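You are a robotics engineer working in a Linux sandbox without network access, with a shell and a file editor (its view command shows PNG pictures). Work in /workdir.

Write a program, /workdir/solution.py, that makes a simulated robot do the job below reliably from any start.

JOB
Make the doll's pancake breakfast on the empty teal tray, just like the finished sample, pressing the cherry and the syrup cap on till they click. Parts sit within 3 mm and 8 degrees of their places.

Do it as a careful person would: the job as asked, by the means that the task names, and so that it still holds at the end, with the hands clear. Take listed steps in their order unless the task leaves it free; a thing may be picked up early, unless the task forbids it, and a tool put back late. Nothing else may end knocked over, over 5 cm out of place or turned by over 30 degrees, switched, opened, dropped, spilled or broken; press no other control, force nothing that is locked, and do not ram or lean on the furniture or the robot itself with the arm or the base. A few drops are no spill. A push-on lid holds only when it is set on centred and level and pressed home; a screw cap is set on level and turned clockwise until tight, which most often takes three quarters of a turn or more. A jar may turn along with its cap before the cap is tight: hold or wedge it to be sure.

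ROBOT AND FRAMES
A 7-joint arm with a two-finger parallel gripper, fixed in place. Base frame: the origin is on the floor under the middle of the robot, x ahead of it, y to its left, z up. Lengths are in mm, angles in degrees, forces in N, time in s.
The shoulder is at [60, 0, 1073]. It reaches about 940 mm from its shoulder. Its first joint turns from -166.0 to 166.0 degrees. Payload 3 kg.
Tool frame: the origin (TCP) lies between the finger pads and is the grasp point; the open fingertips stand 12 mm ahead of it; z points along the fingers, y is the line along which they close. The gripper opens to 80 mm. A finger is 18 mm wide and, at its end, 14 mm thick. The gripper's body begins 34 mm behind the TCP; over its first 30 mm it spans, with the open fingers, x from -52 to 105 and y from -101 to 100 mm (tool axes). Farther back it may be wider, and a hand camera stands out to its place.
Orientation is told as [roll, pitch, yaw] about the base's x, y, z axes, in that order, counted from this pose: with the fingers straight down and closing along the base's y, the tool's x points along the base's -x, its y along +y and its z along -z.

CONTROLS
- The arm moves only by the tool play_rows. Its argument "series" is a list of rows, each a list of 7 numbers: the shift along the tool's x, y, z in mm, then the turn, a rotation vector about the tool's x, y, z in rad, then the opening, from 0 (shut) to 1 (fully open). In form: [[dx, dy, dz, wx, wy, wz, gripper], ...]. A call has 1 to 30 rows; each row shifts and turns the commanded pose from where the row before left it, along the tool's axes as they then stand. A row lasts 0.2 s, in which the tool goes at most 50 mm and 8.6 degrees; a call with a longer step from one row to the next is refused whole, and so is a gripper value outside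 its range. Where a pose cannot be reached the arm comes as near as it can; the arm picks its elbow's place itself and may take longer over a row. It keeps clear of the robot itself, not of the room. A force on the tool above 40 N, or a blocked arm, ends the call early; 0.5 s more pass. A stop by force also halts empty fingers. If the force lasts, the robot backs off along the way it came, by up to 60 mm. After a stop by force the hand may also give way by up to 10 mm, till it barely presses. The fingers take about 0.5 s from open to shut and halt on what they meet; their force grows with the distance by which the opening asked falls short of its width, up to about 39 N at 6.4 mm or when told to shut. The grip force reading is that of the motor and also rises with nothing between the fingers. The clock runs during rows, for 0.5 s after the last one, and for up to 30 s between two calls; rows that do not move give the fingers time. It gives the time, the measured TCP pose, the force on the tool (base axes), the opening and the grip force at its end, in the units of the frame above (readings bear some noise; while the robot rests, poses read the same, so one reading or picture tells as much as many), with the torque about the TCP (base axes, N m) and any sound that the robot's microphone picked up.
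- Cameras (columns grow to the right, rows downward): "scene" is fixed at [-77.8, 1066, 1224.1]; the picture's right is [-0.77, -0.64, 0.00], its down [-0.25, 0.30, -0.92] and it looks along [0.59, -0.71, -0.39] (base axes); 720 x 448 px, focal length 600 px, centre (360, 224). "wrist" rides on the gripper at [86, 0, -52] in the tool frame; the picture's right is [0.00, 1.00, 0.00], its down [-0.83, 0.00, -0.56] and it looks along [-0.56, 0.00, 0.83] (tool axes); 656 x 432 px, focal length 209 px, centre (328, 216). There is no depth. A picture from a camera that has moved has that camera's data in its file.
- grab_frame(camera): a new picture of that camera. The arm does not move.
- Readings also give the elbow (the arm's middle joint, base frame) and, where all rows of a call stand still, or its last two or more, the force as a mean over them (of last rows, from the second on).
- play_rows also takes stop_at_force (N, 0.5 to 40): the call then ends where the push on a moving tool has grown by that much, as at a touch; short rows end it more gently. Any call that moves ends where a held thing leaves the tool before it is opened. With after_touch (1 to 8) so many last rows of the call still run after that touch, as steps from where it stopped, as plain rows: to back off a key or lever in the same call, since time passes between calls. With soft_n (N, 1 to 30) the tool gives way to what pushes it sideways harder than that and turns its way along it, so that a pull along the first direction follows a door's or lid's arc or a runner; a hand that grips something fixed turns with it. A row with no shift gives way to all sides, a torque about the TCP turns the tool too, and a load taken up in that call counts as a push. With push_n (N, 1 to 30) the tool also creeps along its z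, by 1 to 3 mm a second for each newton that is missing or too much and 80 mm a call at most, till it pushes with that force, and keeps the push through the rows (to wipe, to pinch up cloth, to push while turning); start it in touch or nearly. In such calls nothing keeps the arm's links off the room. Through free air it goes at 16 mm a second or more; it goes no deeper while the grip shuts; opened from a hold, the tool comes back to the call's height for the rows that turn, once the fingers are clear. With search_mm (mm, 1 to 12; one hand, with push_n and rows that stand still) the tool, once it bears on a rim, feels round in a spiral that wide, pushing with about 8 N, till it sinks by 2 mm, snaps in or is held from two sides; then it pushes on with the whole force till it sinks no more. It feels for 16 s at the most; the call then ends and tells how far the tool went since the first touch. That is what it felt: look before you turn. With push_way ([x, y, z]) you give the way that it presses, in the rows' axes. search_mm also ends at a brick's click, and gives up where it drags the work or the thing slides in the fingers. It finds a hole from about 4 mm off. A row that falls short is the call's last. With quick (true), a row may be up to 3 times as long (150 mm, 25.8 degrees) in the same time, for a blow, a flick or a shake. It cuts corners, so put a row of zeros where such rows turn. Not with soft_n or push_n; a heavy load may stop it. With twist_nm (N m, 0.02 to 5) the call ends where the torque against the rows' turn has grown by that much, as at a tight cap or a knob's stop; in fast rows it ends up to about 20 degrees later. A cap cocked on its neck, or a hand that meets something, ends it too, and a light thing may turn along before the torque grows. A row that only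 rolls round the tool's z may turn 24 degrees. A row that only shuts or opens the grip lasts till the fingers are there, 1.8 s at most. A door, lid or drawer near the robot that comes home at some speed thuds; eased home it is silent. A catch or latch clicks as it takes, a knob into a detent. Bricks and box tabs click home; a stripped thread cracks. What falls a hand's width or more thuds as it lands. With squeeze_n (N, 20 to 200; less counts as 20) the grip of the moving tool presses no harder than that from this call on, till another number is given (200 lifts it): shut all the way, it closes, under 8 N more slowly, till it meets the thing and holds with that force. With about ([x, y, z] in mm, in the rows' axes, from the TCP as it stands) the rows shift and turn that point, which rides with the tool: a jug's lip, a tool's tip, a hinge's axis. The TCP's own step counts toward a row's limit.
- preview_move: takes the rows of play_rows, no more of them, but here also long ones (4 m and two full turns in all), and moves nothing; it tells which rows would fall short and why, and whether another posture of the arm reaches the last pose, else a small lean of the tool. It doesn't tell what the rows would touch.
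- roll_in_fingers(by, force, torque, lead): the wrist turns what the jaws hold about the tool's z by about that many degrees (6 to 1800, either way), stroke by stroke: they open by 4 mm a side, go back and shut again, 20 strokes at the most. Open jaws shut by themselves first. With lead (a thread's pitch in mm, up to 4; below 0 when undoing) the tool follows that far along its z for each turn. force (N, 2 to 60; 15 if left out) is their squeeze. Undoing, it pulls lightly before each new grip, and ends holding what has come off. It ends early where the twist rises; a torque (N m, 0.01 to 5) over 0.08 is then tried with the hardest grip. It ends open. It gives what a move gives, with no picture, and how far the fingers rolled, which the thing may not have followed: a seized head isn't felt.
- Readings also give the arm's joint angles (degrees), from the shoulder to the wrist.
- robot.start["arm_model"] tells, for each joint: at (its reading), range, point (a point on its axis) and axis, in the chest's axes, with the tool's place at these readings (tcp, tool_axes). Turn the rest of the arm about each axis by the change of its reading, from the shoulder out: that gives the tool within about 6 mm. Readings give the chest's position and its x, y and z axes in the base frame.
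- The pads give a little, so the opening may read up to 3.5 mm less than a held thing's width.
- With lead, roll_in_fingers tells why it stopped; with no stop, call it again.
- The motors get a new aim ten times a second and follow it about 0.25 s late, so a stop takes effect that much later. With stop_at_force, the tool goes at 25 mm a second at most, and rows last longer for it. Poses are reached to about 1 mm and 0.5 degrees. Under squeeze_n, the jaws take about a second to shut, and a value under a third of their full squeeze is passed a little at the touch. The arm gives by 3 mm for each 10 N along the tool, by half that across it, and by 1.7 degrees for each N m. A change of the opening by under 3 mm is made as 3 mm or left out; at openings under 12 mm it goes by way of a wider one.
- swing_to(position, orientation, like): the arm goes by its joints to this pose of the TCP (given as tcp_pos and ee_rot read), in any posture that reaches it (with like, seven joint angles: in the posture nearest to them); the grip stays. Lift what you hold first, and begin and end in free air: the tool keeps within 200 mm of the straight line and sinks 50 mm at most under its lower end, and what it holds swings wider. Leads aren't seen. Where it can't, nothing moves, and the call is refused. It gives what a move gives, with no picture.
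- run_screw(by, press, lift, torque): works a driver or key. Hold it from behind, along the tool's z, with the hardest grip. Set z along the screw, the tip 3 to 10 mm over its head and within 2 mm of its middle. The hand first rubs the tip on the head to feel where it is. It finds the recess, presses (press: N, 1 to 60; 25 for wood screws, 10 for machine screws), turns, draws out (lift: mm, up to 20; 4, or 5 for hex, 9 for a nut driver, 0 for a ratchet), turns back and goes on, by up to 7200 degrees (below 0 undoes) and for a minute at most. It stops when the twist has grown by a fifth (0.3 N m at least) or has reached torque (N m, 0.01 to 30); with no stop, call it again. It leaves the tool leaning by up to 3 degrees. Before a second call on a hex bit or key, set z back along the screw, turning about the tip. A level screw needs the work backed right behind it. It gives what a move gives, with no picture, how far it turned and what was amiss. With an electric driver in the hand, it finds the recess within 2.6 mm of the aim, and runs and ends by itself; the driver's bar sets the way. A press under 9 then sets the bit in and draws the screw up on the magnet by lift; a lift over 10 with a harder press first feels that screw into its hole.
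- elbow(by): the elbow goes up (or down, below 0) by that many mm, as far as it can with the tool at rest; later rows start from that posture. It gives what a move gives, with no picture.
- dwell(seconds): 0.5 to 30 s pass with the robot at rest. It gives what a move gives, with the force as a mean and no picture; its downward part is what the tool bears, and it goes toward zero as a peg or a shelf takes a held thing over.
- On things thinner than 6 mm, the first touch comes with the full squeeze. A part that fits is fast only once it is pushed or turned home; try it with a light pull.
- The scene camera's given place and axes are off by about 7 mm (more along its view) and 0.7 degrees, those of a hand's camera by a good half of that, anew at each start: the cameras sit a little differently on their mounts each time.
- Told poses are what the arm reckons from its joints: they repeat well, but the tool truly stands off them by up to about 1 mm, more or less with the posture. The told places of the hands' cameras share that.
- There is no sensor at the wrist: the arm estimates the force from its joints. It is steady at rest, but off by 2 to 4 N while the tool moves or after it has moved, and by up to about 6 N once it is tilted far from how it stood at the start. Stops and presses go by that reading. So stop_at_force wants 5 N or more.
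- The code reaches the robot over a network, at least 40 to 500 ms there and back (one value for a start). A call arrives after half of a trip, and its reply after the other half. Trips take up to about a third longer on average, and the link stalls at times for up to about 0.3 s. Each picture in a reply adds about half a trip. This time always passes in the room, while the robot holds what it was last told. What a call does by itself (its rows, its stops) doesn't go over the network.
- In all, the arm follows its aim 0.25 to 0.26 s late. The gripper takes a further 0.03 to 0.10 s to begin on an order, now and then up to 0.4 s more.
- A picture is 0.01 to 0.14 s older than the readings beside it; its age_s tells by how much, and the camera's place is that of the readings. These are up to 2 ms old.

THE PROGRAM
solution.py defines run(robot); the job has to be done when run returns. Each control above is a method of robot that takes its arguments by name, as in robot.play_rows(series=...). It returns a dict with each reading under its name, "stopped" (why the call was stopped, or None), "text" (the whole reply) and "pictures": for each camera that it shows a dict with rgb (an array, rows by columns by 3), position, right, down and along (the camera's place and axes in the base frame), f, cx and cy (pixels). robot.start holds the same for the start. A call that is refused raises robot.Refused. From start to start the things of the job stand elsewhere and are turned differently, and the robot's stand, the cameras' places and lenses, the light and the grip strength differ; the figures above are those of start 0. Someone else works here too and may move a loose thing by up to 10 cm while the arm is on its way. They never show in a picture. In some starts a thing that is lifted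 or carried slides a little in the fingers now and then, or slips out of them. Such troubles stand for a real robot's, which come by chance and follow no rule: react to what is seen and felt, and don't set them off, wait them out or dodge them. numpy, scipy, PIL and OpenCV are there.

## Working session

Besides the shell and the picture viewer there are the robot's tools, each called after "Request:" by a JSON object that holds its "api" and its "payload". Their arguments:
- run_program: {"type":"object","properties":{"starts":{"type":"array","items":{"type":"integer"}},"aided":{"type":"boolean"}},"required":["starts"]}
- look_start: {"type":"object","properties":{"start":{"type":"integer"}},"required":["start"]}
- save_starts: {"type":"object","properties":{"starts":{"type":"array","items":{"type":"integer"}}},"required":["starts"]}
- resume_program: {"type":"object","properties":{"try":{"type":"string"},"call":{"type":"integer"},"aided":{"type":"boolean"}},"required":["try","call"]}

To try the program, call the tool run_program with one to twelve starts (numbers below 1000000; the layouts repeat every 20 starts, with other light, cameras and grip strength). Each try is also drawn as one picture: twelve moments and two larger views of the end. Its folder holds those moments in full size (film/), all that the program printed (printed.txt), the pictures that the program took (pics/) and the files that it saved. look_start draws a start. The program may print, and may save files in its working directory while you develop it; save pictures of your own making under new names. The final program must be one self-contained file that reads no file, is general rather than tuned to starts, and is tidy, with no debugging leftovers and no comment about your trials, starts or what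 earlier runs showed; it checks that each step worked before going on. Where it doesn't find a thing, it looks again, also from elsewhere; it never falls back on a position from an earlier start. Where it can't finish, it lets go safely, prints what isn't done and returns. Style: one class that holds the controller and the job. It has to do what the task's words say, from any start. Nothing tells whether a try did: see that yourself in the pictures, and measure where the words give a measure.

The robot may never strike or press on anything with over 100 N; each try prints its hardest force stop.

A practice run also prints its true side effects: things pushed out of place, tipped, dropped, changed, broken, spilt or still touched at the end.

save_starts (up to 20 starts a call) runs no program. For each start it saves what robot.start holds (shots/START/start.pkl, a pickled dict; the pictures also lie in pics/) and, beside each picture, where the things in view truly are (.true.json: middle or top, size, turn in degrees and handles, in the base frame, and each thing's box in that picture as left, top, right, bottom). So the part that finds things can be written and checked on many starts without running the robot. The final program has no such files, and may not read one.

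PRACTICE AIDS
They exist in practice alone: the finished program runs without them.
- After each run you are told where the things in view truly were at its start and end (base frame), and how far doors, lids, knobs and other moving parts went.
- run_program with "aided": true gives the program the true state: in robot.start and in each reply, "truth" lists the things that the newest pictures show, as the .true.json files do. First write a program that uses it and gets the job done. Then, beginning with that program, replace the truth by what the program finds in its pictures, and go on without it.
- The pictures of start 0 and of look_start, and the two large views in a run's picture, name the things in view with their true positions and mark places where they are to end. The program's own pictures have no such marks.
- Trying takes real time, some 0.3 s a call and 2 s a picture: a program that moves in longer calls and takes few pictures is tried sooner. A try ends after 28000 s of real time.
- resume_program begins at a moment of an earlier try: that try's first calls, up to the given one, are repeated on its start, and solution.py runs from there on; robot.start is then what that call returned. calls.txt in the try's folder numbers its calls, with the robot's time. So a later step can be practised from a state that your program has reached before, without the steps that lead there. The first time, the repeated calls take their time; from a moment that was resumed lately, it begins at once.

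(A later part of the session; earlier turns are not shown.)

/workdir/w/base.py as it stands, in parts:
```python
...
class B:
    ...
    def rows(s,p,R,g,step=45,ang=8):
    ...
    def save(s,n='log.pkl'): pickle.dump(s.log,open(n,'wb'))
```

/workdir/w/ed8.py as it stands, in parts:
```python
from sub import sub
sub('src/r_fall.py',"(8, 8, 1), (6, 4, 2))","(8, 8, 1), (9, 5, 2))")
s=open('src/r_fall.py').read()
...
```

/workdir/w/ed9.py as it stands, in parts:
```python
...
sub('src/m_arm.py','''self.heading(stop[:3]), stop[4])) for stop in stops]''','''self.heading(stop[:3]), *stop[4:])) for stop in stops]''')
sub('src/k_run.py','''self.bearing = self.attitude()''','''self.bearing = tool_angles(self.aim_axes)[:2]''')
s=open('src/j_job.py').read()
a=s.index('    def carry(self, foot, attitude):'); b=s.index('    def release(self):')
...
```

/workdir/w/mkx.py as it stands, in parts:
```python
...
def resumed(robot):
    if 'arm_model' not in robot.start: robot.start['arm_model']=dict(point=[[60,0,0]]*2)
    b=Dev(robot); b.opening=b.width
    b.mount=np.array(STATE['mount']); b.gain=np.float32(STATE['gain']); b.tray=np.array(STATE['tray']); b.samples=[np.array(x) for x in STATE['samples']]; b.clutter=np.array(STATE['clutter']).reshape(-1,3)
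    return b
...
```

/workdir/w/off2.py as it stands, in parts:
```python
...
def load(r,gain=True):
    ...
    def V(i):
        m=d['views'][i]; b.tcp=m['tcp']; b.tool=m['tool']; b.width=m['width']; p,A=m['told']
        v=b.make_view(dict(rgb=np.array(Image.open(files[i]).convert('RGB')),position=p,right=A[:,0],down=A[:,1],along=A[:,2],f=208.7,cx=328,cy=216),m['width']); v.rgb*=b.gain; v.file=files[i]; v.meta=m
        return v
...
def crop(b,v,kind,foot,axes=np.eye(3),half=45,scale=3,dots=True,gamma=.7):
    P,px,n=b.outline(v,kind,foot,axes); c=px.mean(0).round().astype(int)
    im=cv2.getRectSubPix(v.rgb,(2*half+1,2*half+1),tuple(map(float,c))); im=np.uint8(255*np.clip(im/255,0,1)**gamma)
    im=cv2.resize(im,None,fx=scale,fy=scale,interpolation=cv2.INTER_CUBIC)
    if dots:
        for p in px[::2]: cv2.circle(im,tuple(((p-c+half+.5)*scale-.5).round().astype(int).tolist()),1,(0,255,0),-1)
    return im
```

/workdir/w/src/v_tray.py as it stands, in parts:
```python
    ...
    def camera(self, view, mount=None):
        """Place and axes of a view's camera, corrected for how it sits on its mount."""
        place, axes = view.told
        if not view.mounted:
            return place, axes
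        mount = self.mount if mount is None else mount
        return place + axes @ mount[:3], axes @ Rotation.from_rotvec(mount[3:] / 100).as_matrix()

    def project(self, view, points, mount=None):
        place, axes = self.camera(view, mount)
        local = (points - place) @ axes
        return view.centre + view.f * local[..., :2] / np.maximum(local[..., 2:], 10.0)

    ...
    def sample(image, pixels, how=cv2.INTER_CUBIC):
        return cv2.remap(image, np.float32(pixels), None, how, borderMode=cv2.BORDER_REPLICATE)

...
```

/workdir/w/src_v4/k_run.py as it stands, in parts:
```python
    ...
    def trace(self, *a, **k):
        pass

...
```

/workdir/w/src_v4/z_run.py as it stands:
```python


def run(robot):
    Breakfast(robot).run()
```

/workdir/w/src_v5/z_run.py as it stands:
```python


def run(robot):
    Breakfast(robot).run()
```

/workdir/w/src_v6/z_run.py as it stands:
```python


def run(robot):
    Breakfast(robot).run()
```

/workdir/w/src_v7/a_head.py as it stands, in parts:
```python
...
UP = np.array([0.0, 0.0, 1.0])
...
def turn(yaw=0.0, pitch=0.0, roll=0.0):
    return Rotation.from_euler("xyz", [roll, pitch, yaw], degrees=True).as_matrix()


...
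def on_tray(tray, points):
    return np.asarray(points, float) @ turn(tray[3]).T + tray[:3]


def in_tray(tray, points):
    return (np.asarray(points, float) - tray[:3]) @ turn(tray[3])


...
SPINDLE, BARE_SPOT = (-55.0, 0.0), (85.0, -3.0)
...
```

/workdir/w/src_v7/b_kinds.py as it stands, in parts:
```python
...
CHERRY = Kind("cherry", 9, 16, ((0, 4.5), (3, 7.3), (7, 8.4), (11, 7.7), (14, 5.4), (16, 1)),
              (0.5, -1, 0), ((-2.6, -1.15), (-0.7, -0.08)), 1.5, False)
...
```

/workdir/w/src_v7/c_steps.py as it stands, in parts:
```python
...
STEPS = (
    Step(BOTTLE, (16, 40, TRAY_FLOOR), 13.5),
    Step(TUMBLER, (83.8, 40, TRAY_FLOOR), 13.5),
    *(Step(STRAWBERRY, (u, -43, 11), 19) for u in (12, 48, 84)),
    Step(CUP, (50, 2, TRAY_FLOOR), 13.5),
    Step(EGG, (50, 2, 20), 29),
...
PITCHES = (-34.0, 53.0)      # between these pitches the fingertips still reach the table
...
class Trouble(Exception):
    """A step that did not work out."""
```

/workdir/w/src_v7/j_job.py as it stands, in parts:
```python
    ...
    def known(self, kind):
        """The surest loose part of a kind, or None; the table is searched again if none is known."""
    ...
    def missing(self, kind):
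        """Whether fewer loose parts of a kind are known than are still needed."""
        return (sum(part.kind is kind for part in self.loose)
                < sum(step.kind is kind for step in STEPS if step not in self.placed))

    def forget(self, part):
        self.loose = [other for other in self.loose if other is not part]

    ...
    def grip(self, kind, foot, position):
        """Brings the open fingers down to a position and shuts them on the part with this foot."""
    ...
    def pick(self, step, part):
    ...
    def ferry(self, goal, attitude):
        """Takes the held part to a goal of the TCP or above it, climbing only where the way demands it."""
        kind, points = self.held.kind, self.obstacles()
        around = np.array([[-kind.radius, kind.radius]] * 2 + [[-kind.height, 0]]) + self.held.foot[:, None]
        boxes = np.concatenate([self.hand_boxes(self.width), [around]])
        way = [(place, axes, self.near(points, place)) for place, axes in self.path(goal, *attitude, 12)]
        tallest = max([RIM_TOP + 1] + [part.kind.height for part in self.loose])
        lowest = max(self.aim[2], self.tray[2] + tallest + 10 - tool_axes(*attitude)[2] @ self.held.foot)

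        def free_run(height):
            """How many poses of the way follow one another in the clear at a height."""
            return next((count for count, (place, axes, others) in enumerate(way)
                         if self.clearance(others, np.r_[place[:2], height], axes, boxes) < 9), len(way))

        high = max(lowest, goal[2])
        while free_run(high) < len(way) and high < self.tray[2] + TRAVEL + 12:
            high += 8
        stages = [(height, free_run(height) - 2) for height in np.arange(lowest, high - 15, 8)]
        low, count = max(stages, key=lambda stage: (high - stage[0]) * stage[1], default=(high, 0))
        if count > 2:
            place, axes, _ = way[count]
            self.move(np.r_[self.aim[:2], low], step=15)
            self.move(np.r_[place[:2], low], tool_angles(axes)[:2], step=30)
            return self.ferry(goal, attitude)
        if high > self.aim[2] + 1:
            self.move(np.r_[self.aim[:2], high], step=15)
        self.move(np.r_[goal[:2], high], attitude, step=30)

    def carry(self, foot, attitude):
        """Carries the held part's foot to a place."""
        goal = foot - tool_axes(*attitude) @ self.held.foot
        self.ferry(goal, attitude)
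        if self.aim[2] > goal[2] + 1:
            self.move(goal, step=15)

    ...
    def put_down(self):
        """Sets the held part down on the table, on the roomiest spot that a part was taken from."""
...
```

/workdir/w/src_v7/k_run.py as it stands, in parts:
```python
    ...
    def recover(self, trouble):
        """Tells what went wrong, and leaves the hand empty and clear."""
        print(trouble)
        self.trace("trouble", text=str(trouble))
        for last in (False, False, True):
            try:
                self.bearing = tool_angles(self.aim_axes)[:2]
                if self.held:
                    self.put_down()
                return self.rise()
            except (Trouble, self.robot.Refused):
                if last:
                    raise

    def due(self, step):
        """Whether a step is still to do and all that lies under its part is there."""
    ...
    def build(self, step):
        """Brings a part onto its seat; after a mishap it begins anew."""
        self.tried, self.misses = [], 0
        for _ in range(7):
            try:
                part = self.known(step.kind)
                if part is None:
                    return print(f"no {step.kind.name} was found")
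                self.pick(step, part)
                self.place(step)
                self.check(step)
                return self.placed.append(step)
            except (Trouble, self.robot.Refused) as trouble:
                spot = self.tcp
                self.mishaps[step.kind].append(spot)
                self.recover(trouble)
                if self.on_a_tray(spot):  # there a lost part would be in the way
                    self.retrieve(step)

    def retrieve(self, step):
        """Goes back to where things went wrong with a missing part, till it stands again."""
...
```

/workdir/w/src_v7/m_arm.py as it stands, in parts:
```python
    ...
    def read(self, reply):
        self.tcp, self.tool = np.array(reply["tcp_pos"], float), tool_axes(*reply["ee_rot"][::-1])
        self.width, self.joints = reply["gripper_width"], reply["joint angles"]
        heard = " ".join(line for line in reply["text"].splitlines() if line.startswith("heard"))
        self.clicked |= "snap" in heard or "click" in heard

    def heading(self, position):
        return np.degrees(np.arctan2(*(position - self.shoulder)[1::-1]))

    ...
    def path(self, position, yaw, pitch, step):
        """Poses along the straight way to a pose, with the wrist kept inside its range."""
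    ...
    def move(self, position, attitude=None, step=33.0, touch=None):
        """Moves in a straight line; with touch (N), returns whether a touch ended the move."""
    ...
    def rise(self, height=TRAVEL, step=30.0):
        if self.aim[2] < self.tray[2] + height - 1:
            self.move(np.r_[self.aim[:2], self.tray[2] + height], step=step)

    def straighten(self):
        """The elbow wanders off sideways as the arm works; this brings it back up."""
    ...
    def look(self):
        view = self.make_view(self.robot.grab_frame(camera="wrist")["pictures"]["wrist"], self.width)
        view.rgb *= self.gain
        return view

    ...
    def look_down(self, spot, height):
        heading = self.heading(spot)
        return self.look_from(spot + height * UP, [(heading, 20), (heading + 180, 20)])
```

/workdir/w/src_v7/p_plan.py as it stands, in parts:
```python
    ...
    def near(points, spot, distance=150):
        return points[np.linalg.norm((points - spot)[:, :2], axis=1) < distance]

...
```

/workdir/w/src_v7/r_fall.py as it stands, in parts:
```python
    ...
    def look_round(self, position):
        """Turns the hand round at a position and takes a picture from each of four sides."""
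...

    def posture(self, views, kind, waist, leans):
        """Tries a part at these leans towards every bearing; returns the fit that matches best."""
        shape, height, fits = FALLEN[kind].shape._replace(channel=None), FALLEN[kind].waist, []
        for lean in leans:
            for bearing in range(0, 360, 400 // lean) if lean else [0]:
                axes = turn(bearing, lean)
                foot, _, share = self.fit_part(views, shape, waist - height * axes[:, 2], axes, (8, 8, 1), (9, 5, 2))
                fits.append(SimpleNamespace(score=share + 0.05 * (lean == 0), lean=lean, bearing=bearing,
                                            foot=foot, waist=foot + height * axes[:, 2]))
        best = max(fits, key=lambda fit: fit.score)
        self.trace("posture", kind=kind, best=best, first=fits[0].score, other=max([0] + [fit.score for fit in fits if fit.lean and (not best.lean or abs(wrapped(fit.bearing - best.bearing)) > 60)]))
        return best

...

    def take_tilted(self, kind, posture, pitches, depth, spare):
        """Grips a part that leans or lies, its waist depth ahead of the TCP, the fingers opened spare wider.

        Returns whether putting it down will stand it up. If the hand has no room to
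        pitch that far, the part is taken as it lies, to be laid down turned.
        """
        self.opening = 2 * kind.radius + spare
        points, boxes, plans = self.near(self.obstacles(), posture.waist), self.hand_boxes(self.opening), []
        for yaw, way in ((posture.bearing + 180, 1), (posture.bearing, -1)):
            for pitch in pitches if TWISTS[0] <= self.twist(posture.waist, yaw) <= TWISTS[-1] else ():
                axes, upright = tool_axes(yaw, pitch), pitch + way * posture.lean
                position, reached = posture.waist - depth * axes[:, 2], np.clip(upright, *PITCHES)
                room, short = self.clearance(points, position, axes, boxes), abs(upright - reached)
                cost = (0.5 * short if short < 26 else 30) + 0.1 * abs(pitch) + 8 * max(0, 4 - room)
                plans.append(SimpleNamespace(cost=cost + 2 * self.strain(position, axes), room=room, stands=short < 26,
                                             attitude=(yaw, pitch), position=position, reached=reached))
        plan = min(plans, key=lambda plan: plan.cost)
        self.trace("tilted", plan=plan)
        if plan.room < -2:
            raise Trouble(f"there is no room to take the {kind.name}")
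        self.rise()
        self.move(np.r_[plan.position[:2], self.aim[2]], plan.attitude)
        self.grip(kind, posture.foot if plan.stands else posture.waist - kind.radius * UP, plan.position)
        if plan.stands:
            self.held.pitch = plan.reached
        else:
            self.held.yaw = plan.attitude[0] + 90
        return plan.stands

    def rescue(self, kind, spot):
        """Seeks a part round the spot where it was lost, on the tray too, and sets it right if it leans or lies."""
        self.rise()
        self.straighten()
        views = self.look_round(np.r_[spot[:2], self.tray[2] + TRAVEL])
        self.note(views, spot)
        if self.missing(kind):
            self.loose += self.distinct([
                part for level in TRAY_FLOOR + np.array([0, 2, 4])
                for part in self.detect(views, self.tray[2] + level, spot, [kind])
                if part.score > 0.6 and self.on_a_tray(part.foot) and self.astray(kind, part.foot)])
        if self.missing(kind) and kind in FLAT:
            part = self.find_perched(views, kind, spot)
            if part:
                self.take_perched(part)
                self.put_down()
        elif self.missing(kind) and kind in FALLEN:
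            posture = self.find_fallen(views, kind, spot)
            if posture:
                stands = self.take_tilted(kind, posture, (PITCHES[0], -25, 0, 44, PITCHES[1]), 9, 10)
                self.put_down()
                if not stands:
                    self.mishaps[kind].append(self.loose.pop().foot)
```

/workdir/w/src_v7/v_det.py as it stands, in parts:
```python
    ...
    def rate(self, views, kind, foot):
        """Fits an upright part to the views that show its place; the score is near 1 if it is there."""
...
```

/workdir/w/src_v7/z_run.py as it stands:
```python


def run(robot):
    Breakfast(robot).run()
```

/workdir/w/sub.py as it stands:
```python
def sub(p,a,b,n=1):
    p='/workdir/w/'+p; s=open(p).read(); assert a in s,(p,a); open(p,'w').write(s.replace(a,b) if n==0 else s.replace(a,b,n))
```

```bash
cd /workdir/w; cp -r src src_v8; cat mkx.py; cat x11.py; grep -n "kind=cherry\|step=cherry" ../runs/046_start8009/trace.txt | cut -c1-160; grep -n "check" ../runs/046_start8009/trace.txt | tail -4| cut -c1-100; sed -n '375,380p' ../runs/046_start8009/calls.txt | cut -c1-150
```

```text
"""python mkx.py RUN EXP.py : solution = source + dev + experiment, with the calibration of RUN inlined"""
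import sys,pickle,numpy as np, mk
d=pickle.load(open(f'/workdir/runs/{sys.argv[1]}/log.pkl','rb'))
st={k:np.round(np.array(d[k],float),3).tolist() for k in ('mount','gain','tray','samples','clutter')}
open('/workdir/solution.py','w').write(mk.source()+open('dev.py').read()+f'''
STATE={st!r}
def resumed(robot):
    if 'arm_model' not in robot.start: robot.start['arm_model']=dict(point=[[60,0,0]]*2)
    b=Dev(robot); b.opening=b.width
    b.mount=np.array(STATE['mount']); b.gain=np.float32(STATE['gain']); b.tray=np.array(STATE['tray']); b.samples=[np.array(x) for x in STATE['samples']]; b.clutter=np.array(STATE['clutter']).reshape(-1,3)
    return b
'''+open(sys.argv[2]).read())
def run(robot):
    b=resumed(robot); N=9
    b.cleared=[np.r_[p,760.] for p in ((308,527),(447,202),(295,356),(417,266),(256,448),(747,166),(475,107),(668,256),(545,247))]
    b.placed=list(STEPS[:N]); b.survey(SEARCHES[0])
    def state(tag):
        b.look_down(on_tray(b.tray,(0,-40,0)),240); T=b.robot.truth
        tops=[on_tray(b.tray,np.add(s.seat,(0,0,s.kind.height/2))) for s in b.placed]
        print(tag,b.robot.n,[(t['name'].split()[-1][:5],in_tray(b.tray,t['centre']).round().astype(int).tolist(),t['tilt']) for t in T if t['name'] in NAMES and (t['tilt']>5 or (b.on_a_tray(np.array(t['centre'])) and np.linalg.norm(np.array(tops)-t['centre'],axis=1).min()>2.6))],flush=True)
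    def fetch(step,spot):
        state('dropped'); b.mishaps[step.kind]=[spot]; b.tried=[]; b.retrieve(step); state('  after'); return not b.missing(step.kind)
    try:
        for k,u,v in ((13,-50,-26),(9,-85,-35),(11,-62,-14),(13,32,-40),(9,75,-20),(11,10,0),(9,-60,-70)):
            step=STEPS[k]; b.tried=[]
            for _ in range(3):
                parts=[p for p in b.loose if p.kind is step.kind]
                if not parts: break
                try: b.pick(step,b.known(step.kind)); break
                except Trouble as e: b.recover(e)
            if not b.held: continue
            b.carry(on_tray(b.tray,(u,v,93)),(b.heading(b.tray[:3])+40,0)); b.held=None; b.set_fingers(70)
            fetch(step,b.tcp)
    finally:
        pickle.dump(dict(views=b.views,mount=b.mount,gain=b.gain,tray=b.tray,samples=b.samples,clutter=b.clutter),open('log.pkl','wb'))
93:[372 p80 t652] grasp kind=cherry at=[183.1,523.4,759.6] score=0.81 room=16.33 att=(121.75,0)
94:[377 p82 t659] near foot=[183.7,522.5,759.7] kind=cherry scores=(0.98,1.00)
96:[386 p83 t676] hover step=cherry plan={cost=-7.86 room=1.72 lift=0 attitude=(123.69,0)} tray=[0.1,-0.0,-0.4,-0.0] marks=132
120:[420 p89 t726] judge kind=cherry off=[-0.2,-0.0,1.0] tilt=0 yaw=144.00
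86:[352 p76 t622] check off=[-0.9,-0.0,-0.0] score=0.92 marks=132 clicked=False
92:[372 p80 t652] check off=[-0.1,0.1,0.0] score=0.67 marks=141 clicked=False
98:[392 p84 t685] check off=[-1.4,0.3,0.0] score=0.92 marks=142 clicked=True
105:[417 p88 t723] check off=[0.0,1.4,0.0] score=0.96 marks=183 clicked=True
375 658.2 s play_rows
376 659.4 s play_rows
377 659.6 s grab_frame
378 662.5 s play_rows
379 664.6 s play_rows
380 666.4 s play_rows
```

```bash
cd /workdir/w; cat > x13.py <<'E'
def run(robot):
    b=resumed(robot)
    b.placed=list(STEPS[:14]); b.rise()
    def cherry(): return [t for t in b.robot.truth if 'cherry' in t['name']][0]
    b.look_down(np.array([183,523,760.]),200)
    try:
        for k in range(7):
            t=cherry(); foot=np.r_[t['centre'][:2],760.]
            att=(b.heading(foot)+45,0); b.opening=30.; b.rise(); b.straighten(); b.move(np.r_[foot[:2],880],att)
            b.grip(CHERRY,foot,foot+13.5*UP)
            h=(26,26,26,26,60,93,26)[k]
            b.carry(on_tray(b.tray,(330,-60,h)),(b.heading(on_tray(b.tray,(330,-60,0)))+45,0))
            way=b.path(on_tray(b.tray,(200,-60,h+13.5)),*b.bearing,30); rows=[]; p,A=b.aim,b.aim_axes
            for i,(q,B) in enumerate(way):
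                rows.append([*((q-p)@A).tolist(),*Rotation.from_matrix(A.T@B).as_rotvec().tolist(),0. if i<1 else .5]); p,A=q,B
            b.held=None; b.opening=40.; b.read(b.robot.play_rows(series=rows)); b.aim,b.aim_axes=b.tcp,b.tool
            b.rise(); b.robot.dwell(seconds=2); b.look_down(on_tray(b.tray,(250,-60,0)),230); t=cherry(); n0=len(b.views)
            b.rise(); b.move(np.r_[t['centre'][:2],880]); b.look_round(np.r_[t['centre'][:2],760+60]); t=cherry()
            print(h,n0,in_tray(b.tray,t['centre']).round(),{k:v for k,v in t.items() if k not in('name','box')},flush=True)
    finally:
        pickle.dump(dict(views=b.views,mount=b.mount,gain=b.gain,tray=b.tray,samples=b.samples,clutter=b.clutter),open('log.pkl','wb'))
E
python mkx.py 046_start8009 x13.py
```

```text
(no output)
```

Request:
{"api": "resume_program", "payload": {"try": "046_start8009", "call": 372, "aided": true}}

```text
start 8009: the program crashed; ended at 3015 s after 2091 calls; force stops 0; side effects: bf cherry is still touched; picture: runs/047_start8009/film.png
truly, at the start (base frame, mm): doll breakfast tray middle [488.0, 403.0, 799.0], turned -45.0 degrees; large foam pancake middle [300.0, 430.0, 764.0], turned -65.0 degrees; large foam pancake middle [810.0, 164.0, 764.0], turned -72.0 degrees; medium foam pancake middle [616.0, 254.0, 764.0], turned 43.0 degrees; medium foam pancake middle [375.0, 282.0, 764.0], turned -102.0 degrees; small foam pancake middle [722.0, 42.0, 764.0], turned 147.0 degrees; small foam pancake middle [474.0, 213.0, 764.0], turned 19.0 degrees; foam cream swirl middle [351.0, 365.0, 765.0], turned -83.0 degrees; toy strawberry middle [539.0, 192.0, 770.0], turned -136.0 degrees; toy strawberry middle [446.0, 296.0, 770.0],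 turned -20.0 degrees; toy strawberry middle [649.0, 216.0, 770.0], turned -22.0 degrees; doll egg cup middle [594.0, 105.0, 770.0], turned -23.0 degrees; toy egg middle [661.0, 131.0, 771.0], turned 67.0 degrees; toy juice tumbler middle [593.0, 193.0, 776.0], turned -134.0 degrees; toy syrup bottle middle [693.0, 266.0, 781.0], turned 64.0 degrees; toy cherry middle [184.0, 523.0, 768.0], turned 93.0 degrees
truly, at the end (base frame, mm): doll breakfast tray middle [488.0, 403.0, 799.0], turned -45.0 degrees; large foam pancake middle [449.0, 443.0, 785.0], turned -46.0 degrees; large foam pancake middle [449.0, 442.0, 777.0], turned -14.0 degrees; medium foam pancake middle [449.0, 442.0, 801.0], turned 106.0 degrees; medium foam pancake middle [449.0, 442.0, 793.0], turned -76.0 degrees; small foam pancake middle [449.0, 442.0, 809.0], turned -131.0 degrees; small foam pancake middle [449.0, 442.0, 817.0], turned 76.0 degrees; foam cream swirl middle [449.0, 442.0, 826.0], turned -55.0 degrees; toy strawberry middle [466.0, 364.0, 781.0], turned 25.0 degrees; toy strawberry middle [517.0, 314.0, 781.0], turned -159.0 degrees; toy strawberry middle [491.0, 339.0, 781.0], turned -151.0 degrees; doll egg cup middle [525.0, 370.0, 779.0], turned 55.0 degrees; toy egg middle [525.0, 370.0, 791.0], turned -22.0 degrees; toy juice tumbler middle [575.0, 373.0, 785.0], turned 148.0 degrees; toy syrup bottle middle [528.0, 421.0, 790.0], turned -46.0 degrees; toy cherry middle [678.0, 128.0, 796.0], turned 57.0 degrees

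    b.carry(on_tray(b.tray,(330,-60,h)),(b.heading(on_tray(b.tray,(330,-60,0)))+45,0))
    ~~~~~~~^^^^^^^^^^^^^^^^^^^^^^^^^^^^^^^^^^^^^^^^^^^^^^^^^^^^^^^^^^^^^^^^^^^^^^^^^^^
  File "solution.py", line 937, in carry
    self.ferry(goal, attitude)
    ~~~~~~~~~~^^^^^^^^^^^^^^^^
  File "solution.py", line 929, in ferry
    return self.ferry(goal, attitude)
           ~~~~~~~~~~^^^^^^^^^^^^^^^^
  File "solution.py", line 929, in ferry
    return self.ferry(goal, attitude)
           ~~~~~~~~~~^^^^^^^^^^^^^^^^
  File "solution.py", line 929, in ferry
    return self.ferry(goal, attitude)
           ~~~~~~~~~~^^^^^^^^^^^^^^^^
  [Previous line repeated 981 more times]
  File "solution.py", line 927, in ferry
    self.move(np.r_[self.aim[:2], low], step=15)
    ~~~~~~~~~^^^^^^^^^^^^^^^^^^^^^^^^^^^^^^^^^^^
  File "solution.py", line 248, in move
    stopped = self.play((poses + poses[-1:])[:30], **options)
  File "solution.py", line 231, in play
    reply = self.robot.play_rows(series=rows, squeeze_n=SQUEEZE, **options)
  File "solution.py", line 1292, in f
    o=getattr(s.r,k)(**kw); s.n+=1; s.truth=o.get('truth',s.truth); s.pics+=k=='grab_frame'; s.clock=o.get('clock',s.clock)
    ~~~~~~~~~^^^^^^^^^^^^^^^^^^^^^^^^^^^^^^^^^^^^^^^^^^^^^^^^^^^^^^^^^^^^^^^^^^^^^^^^^^^^^^^^^^^^
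    for chunk in iterable:
                 ^^^^^^^^
    yield from _iterencode_dict(o, _current_indent_level)
    yield from chunks
    yield from chunks
    yield from chunks
    yield buf + _floatstr(value)
                ~~~~~~~~~^^^^^^^
RecursionError: maximum recursion depth exceeded
```

```bash
cd /workdir/w; python - <<'E'
from sub import sub
sub('src/j_job.py','''        way = [(place, axes, self.near(points, place)) for place, axes in self.path(goal, *attitude, 12)]
''','''        way = [(place, axes, self.near(points, place))
               for place, axes in self.path(np.r_[goal[:2], self.aim[2]], *attitude, 12)]
''')
E
cat ../runs/047_start8009/printed.txt | head -8 | cut -c1-300; cat > u31.py <<'E'
from off2 import *
import sys
r=sys.argv[1]; b,V,d=load(r); rows=[]
for n0 in map(int,sys.argv[2:]):
    vs=[V(i) for i in range(n0,n0+4)]; t=[t for t in vs[-1].meta['truth'] if 'cherry' in t['name']][0]
    rows.append(np.hstack([crop(b,v,CHERRY,np.r_[t['centre'][:2],760],half=24,scale=5,dots=False) for v in vs]))
Image.fromarray(np.vstack(rows)).save('a.png')
E
python u31.py 047_start8009 $(head -4 ../runs/047_start8009/printed.txt | awk '{print $2}')
```

```text
26 2 [302. -60.   8.] {'centre': [659.0, 148.0, 768.0], 'size': [18.0, 18.0, 16.0], 'yaw': 32.0, 'tilt': 0, 'foot_top_z': [760.0, 776.0]}
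26 7 [282. -65.   8.] {'centre': [641.0, 158.0, 768.0], 'size': [18.0, 18.0, 16.0], 'yaw': 75.0, 'tilt': 104, 'foot_top_z': [755.0, 781.0]}
26 12 [305. -62.   8.] {'centre': [659.0, 144.0, 768.0], 'size': [18.0, 18.0, 16.0], 'yaw': 81.0, 'tilt': 135, 'foot_top_z': [754.0, 782.0]}
26 17 [297. -65.   8.] {'centre': [652.0, 148.0, 768.0], 'size': [18.0, 18.0, 16.0], 'yaw': 77.0, 'tilt': 104, 'foot_top_z': [755.0, 781.0]}
60 22 [295. -60.   8.] {'centre': [654.0, 152.0, 768.0], 'size': [18.0, 18.0, 16.0], 'yaw': 75.0, 'tilt': 104, 'foot_top_z': [755.0, 781.0]}
Traceback (most recent call last):
```

View /workdir/w/a.png

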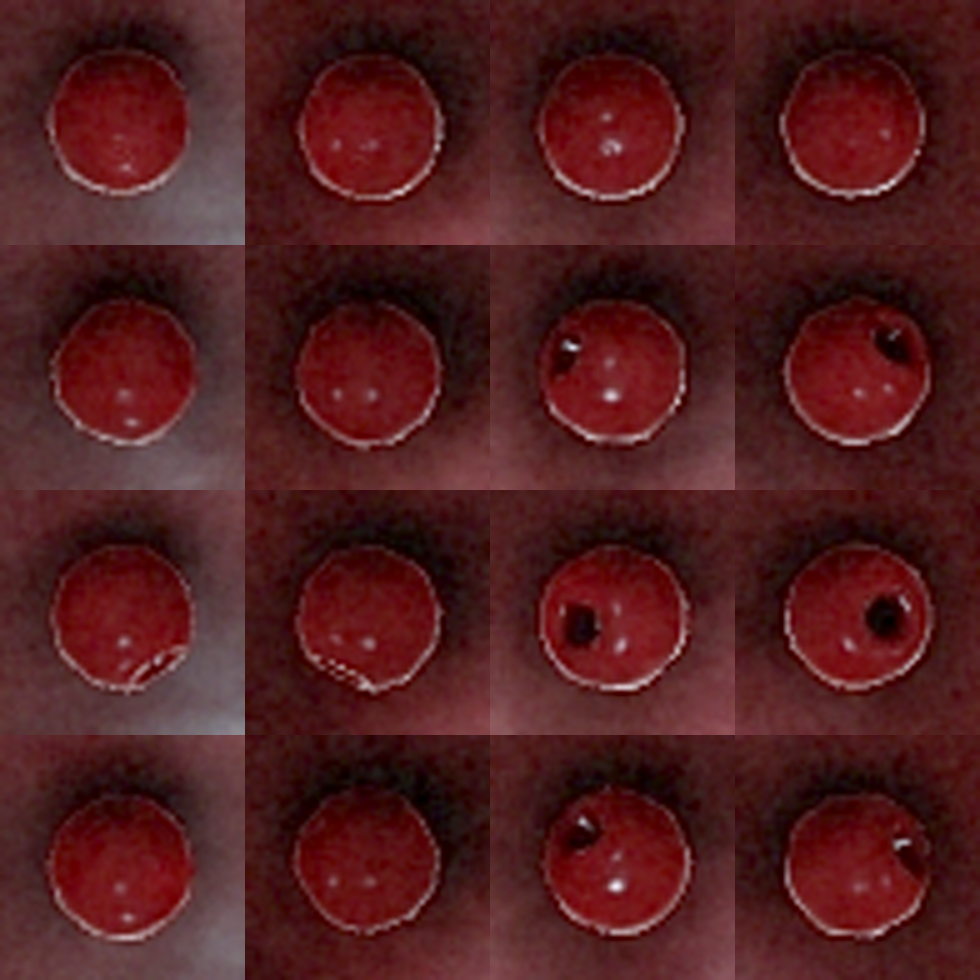

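```bash
cd /workdir/w; cat > ed11.py <<'E'
from sub import sub
sub('src/r_fall.py','''    def posture(self, views''','''    def look_closely(self, spot):
        """Pictures of a spot from four sides, taken from as low as the spindle allows."""
        self.rise()
        self.straighten()
        self.move(np.r_[spot[:2], self.aim[2]])
        height = 105 if np.linalg.norm(in_tray(self.tray, spot)[:2] - SPINDLE) < 150 else 80
        return self.look_round(spot + height * UP)

    def posture(self, views''')
sub('src/r_fall.py','''            self.rise()
            self.straighten()
            self.move(np.r_[fit.waist[:2], self.aim[2]])
            height = 105 if np.linalg.norm(in_tray(self.tray, fit.waist)[:2] - SPINDLE) < 150 else 80
            fit = self.posture(self.look_round(fit.waist + height * UP), kind, fit.waist, [0, fit.lean])
''','''            fit = self.posture(self.look_closely(fit.waist), kind, fit.waist, [0, fit.lean])
''')
sub('src/r_fall.py','''    def take_tilted(self, kind, posture, pitches, depth, spare):''','''    def take_tilted(self, kind, posture, pitches=(PITCHES[0], -25, 0, 44, PITCHES[1]), depth=9, spare=10):''')
sub('src/r_fall.py','''self.take_tilted(kind, posture, (PITCHES[0], -25, 0, 44, PITCHES[1]), 9, 10)''','''self.take_tilted(kind, posture)''')
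sub('src/r_fall.py','''    def rescue(self, kind, spot):''','''    def find_hole(self, views, middle):
        """The cherry's lean and bearing as told by the darkest spot on it, and how dark that is."""
        angles = np.mgrid[70:181:5, 0:360:5].reshape(2, -1).T
        holes = Rotation.from_euler("yz", angles, degrees=True).apply(-UP)
        dark, weight = np.zeros(len(holes)), np.full(len(holes), 0.1)
        for view in views:
            red = self.sample(view.rgb, self.project(view, middle + 7 * holes)[None])[0, :, 0] + 5
            ray = self.camera(view)[0] - middle
            facing = np.maximum(0, holes @ ray / np.linalg.norm(ray) - 0.4)
            dark += facing * np.maximum(0, 1 - red / np.median(red[facing > 0]))
            weight += facing
        return *angles[(dark / weight).argmax()], (dark / weight).max()

    def check_cherry(self, cherry):
        """Makes sure that the cherry stands on its hole; if not, takes it so that putting it down turns it."""
        half = CHERRY.height / 2
        views = self.look_closely(cherry.foot + half * UP)
        waist = self.rate(views, CHERRY, cherry.foot)[0] + half * UP
        lean, bearing, dark = self.find_hole(views, waist)
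        self.trace("hole", lean=lean, bearing=bearing, dark=dark, waist=waist)
        if dark > 0.3:
            lean = lean if lean < 113 else max(lean - 100, 30)  # from farther over it takes two turns
            foot = waist - half * turn(bearing, lean)[:, 2]
            self.forget(cherry)
            self.take_tilted(CHERRY, SimpleNamespace(lean=lean, bearing=bearing, waist=waist, foot=foot))
            raise Trouble("the cherry has rolled over")

    def rescue(self, kind, spot):''')
sub('src/k_run.py','''                self.pick(step, part)
''','''                if step.kind is CHERRY and self.mishaps[CHERRY]:
                    self.check_cherry(part)
                self.pick(step, part)
''')
E
python ed11.py; cat > u32.py <<'E'
from off2 import *
import sys
r=sys.argv[1]; b,V,d=load(r)
for n0 in map(int,sys.argv[2:]):
    vs=[V(i) for i in range(n0,n0+4)]; t=[t for t in vs[-1].meta['truth'] if 'cherry' in t['name']][0]
    foot,s=b.rate(vs,CHERRY,np.r_[t['centre'][:2],b.tray[2]]); print(t['tilt'],t['yaw'],foot,round(s,2),b.find_hole(vs,foot+8*UP))
E
python u32.py 047_start8009 2 7 12 17 22
```

```text
0 32.0 [658.99 148.41 759.72] 0.94 (np.int64(90), np.int64(200), np.float64(0.3623759194507616))
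104 75.0 [641.28 158.16 759.72] 0.77 (np.int64(110), np.int64(155), np.float64(0.7186539124145599))
135 81.0 [659.15 144.03 759.74] 0.77 (np.int64(145), np.int64(145), np.float64(0.8080160027184966))
104 77.0 [651.87 147.68 759.73] 0.7 (np.int64(120), np.int64(135), np.float64(0.6650418445754782))
104 75.0 [653.88 152.19 759.75] 0.73 (np.int64(115), np.int64(125), np.float64(0.6506551597891267))
```

```bash
cd /workdir/w; python - <<'E'
from sub import sub
sub('src/r_fall.py','''            red = self.sample(view.rgb, self.project(view, middle + 7 * holes)[None])[0, :, 0] + 5
''','''            red = np.uint8(np.clip(view.rgb[..., 0], 5, 255))
            shade = np.float32(np.maximum(0, 1 - red / cv2.medianBlur(red, 13)))
''')
sub('src/r_fall.py','''            dark += facing * np.maximum(0, 1 - red / np.median(red[facing > 0]))
''','''            dark += facing * self.sample(shade, self.project(view, middle + 6 * holes)[None])[0]
''')
E
python u32.py 047_start8009 2 7 12 17 22
cat > x13.py <<'E'
def run(robot):
    b=resumed(robot)
    b.placed=list(STEPS[:14]); b.rise(); b.cleared=[on_tray(b.tray,p) for p in ((250,-60,0),(100,-130,0),(-100,-130,0))]
    def cherry(): return [t for t in b.robot.truth if 'cherry' in t['name']][0]
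    b.look_down(np.array([183,523,760.]),200)
    try:
        for k,(h,p0,p1) in enumerate(((93,(330,-60),(200,-60)),(60,(-160,-110),(-60,-110)),(93,(-150,-40),(-60,-40)),(40,(300,0),(200,-100)),(93,(-55,-130),(-55,-30)),(50,(200,-100),(300,0)),(93,(-170,0),(-70,0)))):
            b.look_down(b.tcp*[1,1,0]+760*UP,200); t=cherry(); foot=np.r_[t['centre'][:2],t['centre'][2]-8.]
            att=(b.heading(foot)+45,0); b.opening=30.; b.rise(); b.straighten(); b.move(np.r_[foot[:2],880],att)
            b.grip(CHERRY,foot,foot+13.5*UP); b.loose=[]
            b.carry(on_tray(b.tray,(*p0,h)),(b.heading(on_tray(b.tray,(*p0,0)))+45,0))
            way=b.path(on_tray(b.tray,(*p1,h+13.5)),*b.bearing,30); rows=[]; p,A=b.aim,b.aim_axes
            for i,(q,B) in enumerate(way):
                rows.append([*((q-p)@A).tolist(),*Rotation.from_matrix(A.T@B).as_rotvec().tolist(),0. if i<1 else .5]); p,A=q,B
            b.held=None; b.opening=40.; b.read(b.robot.play_rows(series=rows)); b.aim,b.aim_axes=b.tcp,b.tool
            b.mishaps[CHERRY]=[b.tcp]; b.rise(); b.look(); t=cherry()
            print('drop',h,in_tray(b.tray,t['centre']).round(),t['tilt'],flush=True)
            b.retrieve(STEPS[14])
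            for _ in range(4):
                if b.missing(CHERRY): print(' missing'); b.move(np.r_[t['centre'][:2],880]); break
                try: b.check_cherry(b.known(CHERRY)); print(' stands?',cherry()['tilt'],flush=True); break
                except Trouble as e: t0=cherry()['tilt']; b.recover(e); b.look(); print('  turned',t0,cherry()['tilt'],flush=True)
    finally:
        pickle.dump(dict(views=b.views,mount=b.mount,gain=b.gain,tray=b.tray,samples=b.samples,clutter=b.clutter),open('log.pkl','wb'))
E
python mkx.py 046_start8009 x13.py
```

```text
0 32.0 [658.99 148.41 759.72] 0.94 (np.int64(85), np.int64(30), np.float64(0.0482154711930312))
104 75.0 [641.28 158.16 759.72] 0.77 (np.int64(110), np.int64(165), np.float64(0.6782909717646758))
135 81.0 [659.15 144.03 759.74] 0.77 (np.int64(145), np.int64(155), np.float64(0.8281306390271193))
104 77.0 [651.87 147.68 759.73] 0.7 (np.int64(115), np.int64(140), np.float64(0.5224413479176482))
104 75.0 [653.88 152.19 759.75] 0.73 (np.int64(110), np.int64(130), np.float64(0.5382881187807724))
```

Request:
{"api": "resume_program", "payload": {"try": "046_start8009", "call": 372, "aided": true}}

```text
start 8009: the program crashed; ended at 998 s after 175 calls; force stops 0; side effects: bf tray is still touched; picture: runs/048_start8009/film.png
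truly, at the start (base frame, mm): doll breakfast tray middle [488.0, 403.0, 799.0], turned -45.0 degrees; large foam pancake middle [300.0, 430.0, 764.0], turned -65.0 degrees; large foam pancake middle [810.0, 164.0, 764.0], turned -72.0 degrees; medium foam pancake middle [616.0, 254.0, 764.0], turned 43.0 degrees; medium foam pancake middle [375.0, 282.0, 764.0], turned -102.0 degrees; small foam pancake middle [722.0, 42.0, 764.0], turned 147.0 degrees; small foam pancake middle [474.0, 213.0, 764.0], turned 19.0 degrees; foam cream swirl middle [351.0, 365.0, 765.0], turned -83.0 degrees; toy strawberry middle [539.0, 192.0, 770.0], turned -136.0 degrees; toy strawberry middle [446.0, 296.0, 770.0], turned -20.0 degrees; toy strawberry middle [649.0, 216.0, 770.0], turned -22.0 degrees; doll egg cup middle [594.0, 105.0, 770.0], turned -23.0 degrees; toy egg middle [661.0, 131.0, 771.0], turned 67.0 degrees; toy juice tumbler middle [593.0, 193.0, 776.0], turned -134.0 degrees; toy syrup bottle middle [693.0, 266.0, 781.0], turned 64.0 degrees; toy cherry middle [184.0, 523.0, 768.0], turned 93.0 degrees
truly, at the end (base frame, mm): doll breakfast tray middle [488.0, 403.0, 799.0], turned -45.0 degrees; large foam pancake middle [449.0, 443.0, 785.0], turned -46.0 degrees; large foam pancake middle [449.0, 442.0, 777.0], turned -14.0 degrees; medium foam pancake middle [449.0, 442.0, 801.0], turned 106.0 degrees; medium foam pancake middle [449.0, 442.0, 793.0], turned -76.0 degrees; small foam pancake middle [449.0, 442.0, 809.0], turned -131.0 degrees; small foam pancake middle [449.0, 442.0, 817.0], turned 76.0 degrees; foam cream swirl middle [449.0, 442.0, 826.0], turned -55.0 degrees; toy strawberry middle [466.0, 364.0, 781.0], turned 25.0 degrees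; toy strawberry middle [517.0, 314.0, 781.0], turned -159.0 degrees; toy strawberry middle [491.0, 339.0, 781.0], turned -151.0 degrees; doll egg cup middle [525.0, 370.0, 779.0], turned 55.0 degrees; toy egg middle [525.0, 370.0, 791.0], turned -22.0 degrees; toy juice tumbler middle [575.0, 373.0, 785.0], turned 148.0 degrees; toy syrup bottle middle [528.0, 421.0, 790.0], turned -46.0 degrees; toy cherry middle [386.0, 378.0, 768.0], turned -153.0 degrees
drop 93 [295. -57.   8.] 0
 missing
drop 60 [-75. -98.   8.] 78
 stands? 78
drop 93 [-173. -151.    8.] 104
 missing
drop 40 [278. -20.   8.] 104
the cherry has rolled over
  turned 104 0
 stands? 0
drop 93 [-54. -90.   8.] 0
 stands? 0
Traceback (most recent call last):
  File "solution.py", line 1405, in run
    b.grip(CHERRY,foot,foot+13.5*UP); b.loose=[]
    ~~~~~~^^^^^^^^^^^^^^^^^^^^^^^^^^
  File "solution.py", line 878, in grip
    raise Trouble(f"the fingers met something beside the {kind.name}")
<run_path>.Trouble: the fingers met something beside the cherry
```

```bash
cd /workdir/w; grep hole ../runs/048_start8009/trace.txt; python u31.py 048_start8009 $(grep hole ../runs/048_start8009/trace.txt | sed 's/.* p\([0-9]*\) .*/\1/' | awk '{print $1-4}')
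```

```text
[59 p17 t763] hole lean=100 bearing=230 dark=0.10 waist=[364.8,387.4,767.5]
[111 p33 t865] hole lean=100 bearing=350 dark=0.54 waist=[669.8,193.4,767.7]
[138 p38 t924] hole lean=90 bearing=275 dark=0.05 waist=[621.8,183.1,767.6]
[169 p48 t983] hole lean=105 bearing=325 dark=0.05 waist=[386.4,378.3,767.5]
```

View /workdir/w/a.png

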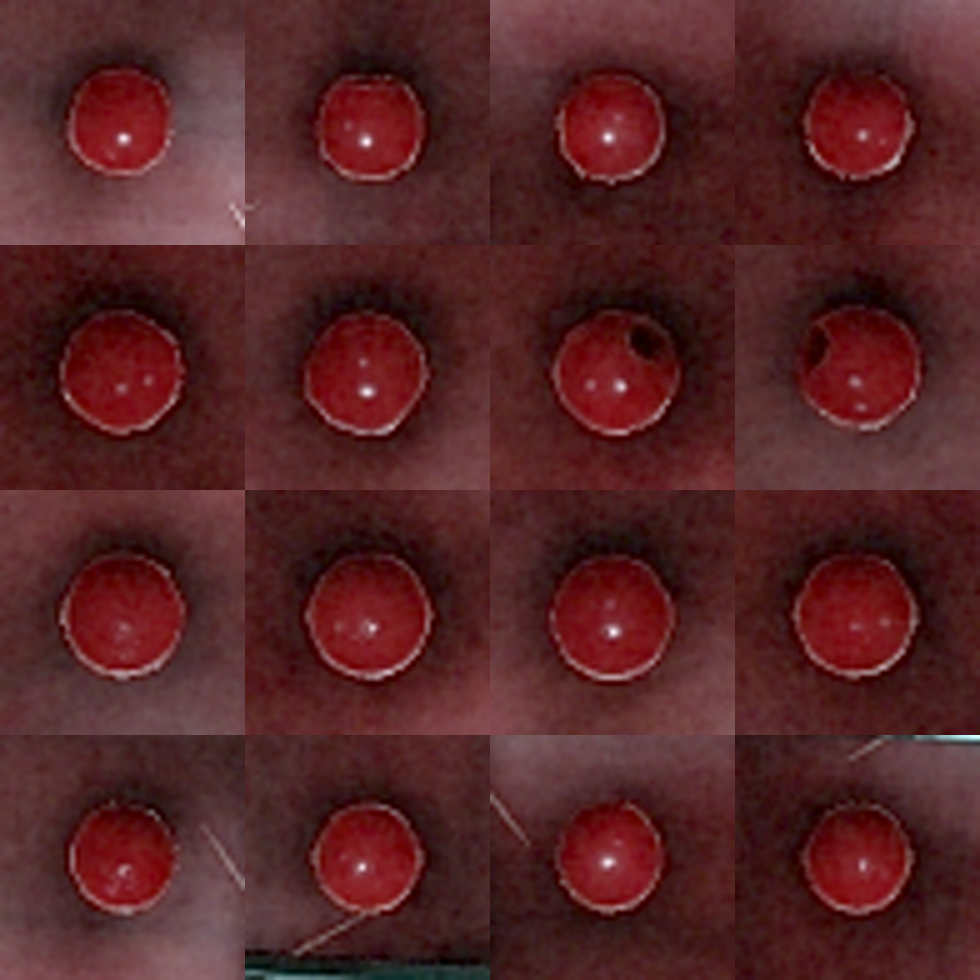

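```bash
cd /workdir/w; python - <<'E'
from sub import sub
sub('src/r_fall.py','''        if dark > 0.3:
''','''        if dark > 0.3 or self.misses > 1:  # a hole that faces a little downward shows only faintly
''')
sub('src/r_fall.py','''            self.forget(cherry)
''','''            self.misses = 0
            self.forget(cherry)
''')
E
cat > x13.py <<'E'
def run(robot):
    b=resumed(robot)
    b.placed=list(STEPS[:14]); b.rise(); b.cleared=[on_tray(b.tray,p) for p in ((250,-60,0),(100,-130,0),(-100,-130,0))]
    def cherry(): return [t for t in b.robot.truth if 'cherry' in t['name']][0]
    b.look_down(np.array([183,523,760.]),200)
    try:
        w=np.array(cherry()['centre']); b.take_tilted(CHERRY,SimpleNamespace(lean=76,bearing=100,waist=w,foot=w-8*turn(100,76)[:,2])); b.put_down(); b.rise(); b.look()
        print('laid',cherry()['tilt']); b.mishaps[CHERRY]=[b.tcp]; b.loose=[]
        b.build(STEPS[14]); b.look(); print(len(b.placed),cherry())
    finally:
        pickle.dump(dict(views=b.views,mount=b.mount,gain=b.gain,tray=b.tray,samples=b.samples,clutter=b.clutter),open('log.pkl','wb'))
E
python mkx.py 046_start8009 x13.py
```

```text
(no output)
```

Request:
{"api": "resume_program", "payload": {"try": "046_start8009", "call": 372, "aided": true}}

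```text
start 8009: the program ran to its end; ended at 1095 s after 227 calls; force stops 0; side effects: none; picture: runs/049_start8009/film.png
truly, at the start (base frame, mm): doll breakfast tray middle [488.0, 403.0, 799.0], turned -45.0 degrees; large foam pancake middle [300.0, 430.0, 764.0], turned -65.0 degrees; large foam pancake middle [810.0, 164.0, 764.0], turned -72.0 degrees; medium foam pancake middle [616.0, 254.0, 764.0], turned 43.0 degrees; medium foam pancake middle [375.0, 282.0, 764.0], turned -102.0 degrees; small foam pancake middle [722.0, 42.0, 764.0], turned 147.0 degrees; small foam pancake middle [474.0, 213.0, 764.0], turned 19.0 degrees; foam cream swirl middle [351.0, 365.0, 765.0], turned -83.0 degrees; toy strawberry middle [539.0, 192.0, 770.0], turned -136.0 degrees; toy strawberry middle [446.0, 296.0, 770.0], turned -20.0 degrees; toy strawberry middle [649.0, 216.0, 770.0], turned -22.0 degrees; doll egg cup middle [594.0, 105.0, 770.0], turned -23.0 degrees; toy egg middle [661.0, 131.0, 771.0], turned 67.0 degrees; toy juice tumbler middle [593.0, 193.0, 776.0], turned -134.0 degrees; toy syrup bottle middle [693.0, 266.0, 781.0], turned 64.0 degrees; toy cherry middle [184.0, 523.0, 768.0], turned 93.0 degrees
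truly, at the end (base frame, mm): doll breakfast tray middle [488.0, 403.0, 799.0], turned -45.0 degrees; large foam pancake middle [449.0, 443.0, 785.0], turned -46.0 degrees; large foam pancake middle [449.0, 442.0, 777.0], turned -14.0 degrees; medium foam pancake middle [449.0, 442.0, 801.0], turned 106.0 degrees; medium foam pancake middle [449.0, 443.0, 793.0], turned -76.0 degrees; small foam pancake middle [449.0, 443.0, 809.0], turned -131.0 degrees; small foam pancake middle [449.0, 443.0, 817.0], turned 76.0 degrees; foam cream swirl middle [449.0, 442.0, 826.0], turned -55.0 degrees; toy strawberry middle [466.0, 364.0, 781.0], turned 25.0 degrees; toy strawberry middle [517.0, 314.0, 781.0], turned -159.0 degrees; toy strawberry middle [491.0, 339.0, 781.0], turned -151.0 degrees; doll egg cup middle [525.0, 370.0, 779.0], turned 55.0 degrees; toy egg middle [525.0, 370.0, 791.0], turned -22.0 degrees; toy juice tumbler middle [575.0, 373.0, 785.0], turned 148.0 degrees; toy syrup bottle middle [528.0, 421.0, 790.0], turned -46.0 degrees; toy cherry middle [449.0, 442.0, 840.0], turned 12.0 degrees
laid 78
the cherry does not go onto its seat
the cherry does not go onto its seat
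the cherry has rolled over
15 {'name': 'toy cherry', 'centre': [449.0, 442.0, 840.0], 'size': [18.0, 18.0, 16.0], 'yaw': 12.0, 'tilt': 0, 'foot_top_z': [832.0, 848.0]}
```

```bash
cd /workdir/w; ls; wc -l src/*; cat mk.py
```

```text
a.png
a.txt
b.png
b.txt
ba.py
ba10.pkl
ba10b.pkl
base.py
cal7.pkl
dev.py
dev_v5.py
e1.py
e2.py
e3.py
e4.py
ed1.py
ed10.py
ed11.py
ed2.py
ed3.py
ed4.py
ed5.py
ed6.py
ed7.py
ed8.py
ed9.py
exp1.py
exp2.py
exp3.py
hov.py
inc.sh
jumps.py
kin.py
lefts.py
m0.png
m1.png
m2.png
m3.png
mk.py
mkx.py
mont.py
mv.sh
off.py
off2.py
slides.py
sol_015.py
src
src_v1
src_v2
src_v3
src_v4
src_v5
src_v6
src_v7
src_v8
sub.py
t1.py
t2.py
t3.py
t4.py
t5.py
t6.py
t7.py
t8.py
t9.py
u1.py
u10.py
u11.py
u12.py
u13.py
u14.py
u15.py
u16.py
u17.py
u18.py
u19.py
u2.py
u20.py
u21.py
u22.py
u23.py
u24.py
u25.py
u26.py
u27.py
u28.py
u29.py
u3.py
u30.py
u31.py
u32.py
u4.py
u5.py
u6.py
u7.py
u8.py
u9.py
ut.py
x1.py
x10.py
x11.py
x12.py
x13.py
x2.py
x3.py
x4.py
x5.py
x6.py
x7.py
x8.py
x9.py
   76 src/a_head.py
   45 src/b_kinds.py
   37 src/c_steps.py
  298 src/j_job.py
   78 src/k_run.py
  142 src/m_arm.py
   96 src/p_plan.py
  170 src/r_fall.py
  104 src/v_det.py
   50 src/v_fit.py
  220 src/v_tray.py
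    4 src/z_run.py
 1320 total
import sys,re
def source():
    r=lambda p: open(f'/workdir/w/src/{p}.py').read()
    return r('a_head')+r('b_kinds')+r('c_steps')+'\n\nclass Breakfast:\n'+''.join(map(r,('m_arm','v_tray','v_fit','v_det','p_plan','j_job','r_fall','k_run')))
if __name__=='__main__':
    if 'dev' in sys.argv: text=source()+open('/workdir/w/dev.py').read()
    else: text=re.sub(r'(?m)^ *self\.trace\(.*\n','',source())+open('/workdir/w/src/z_run.py').read()
    open('/workdir/solution.py','w').write(text)
```

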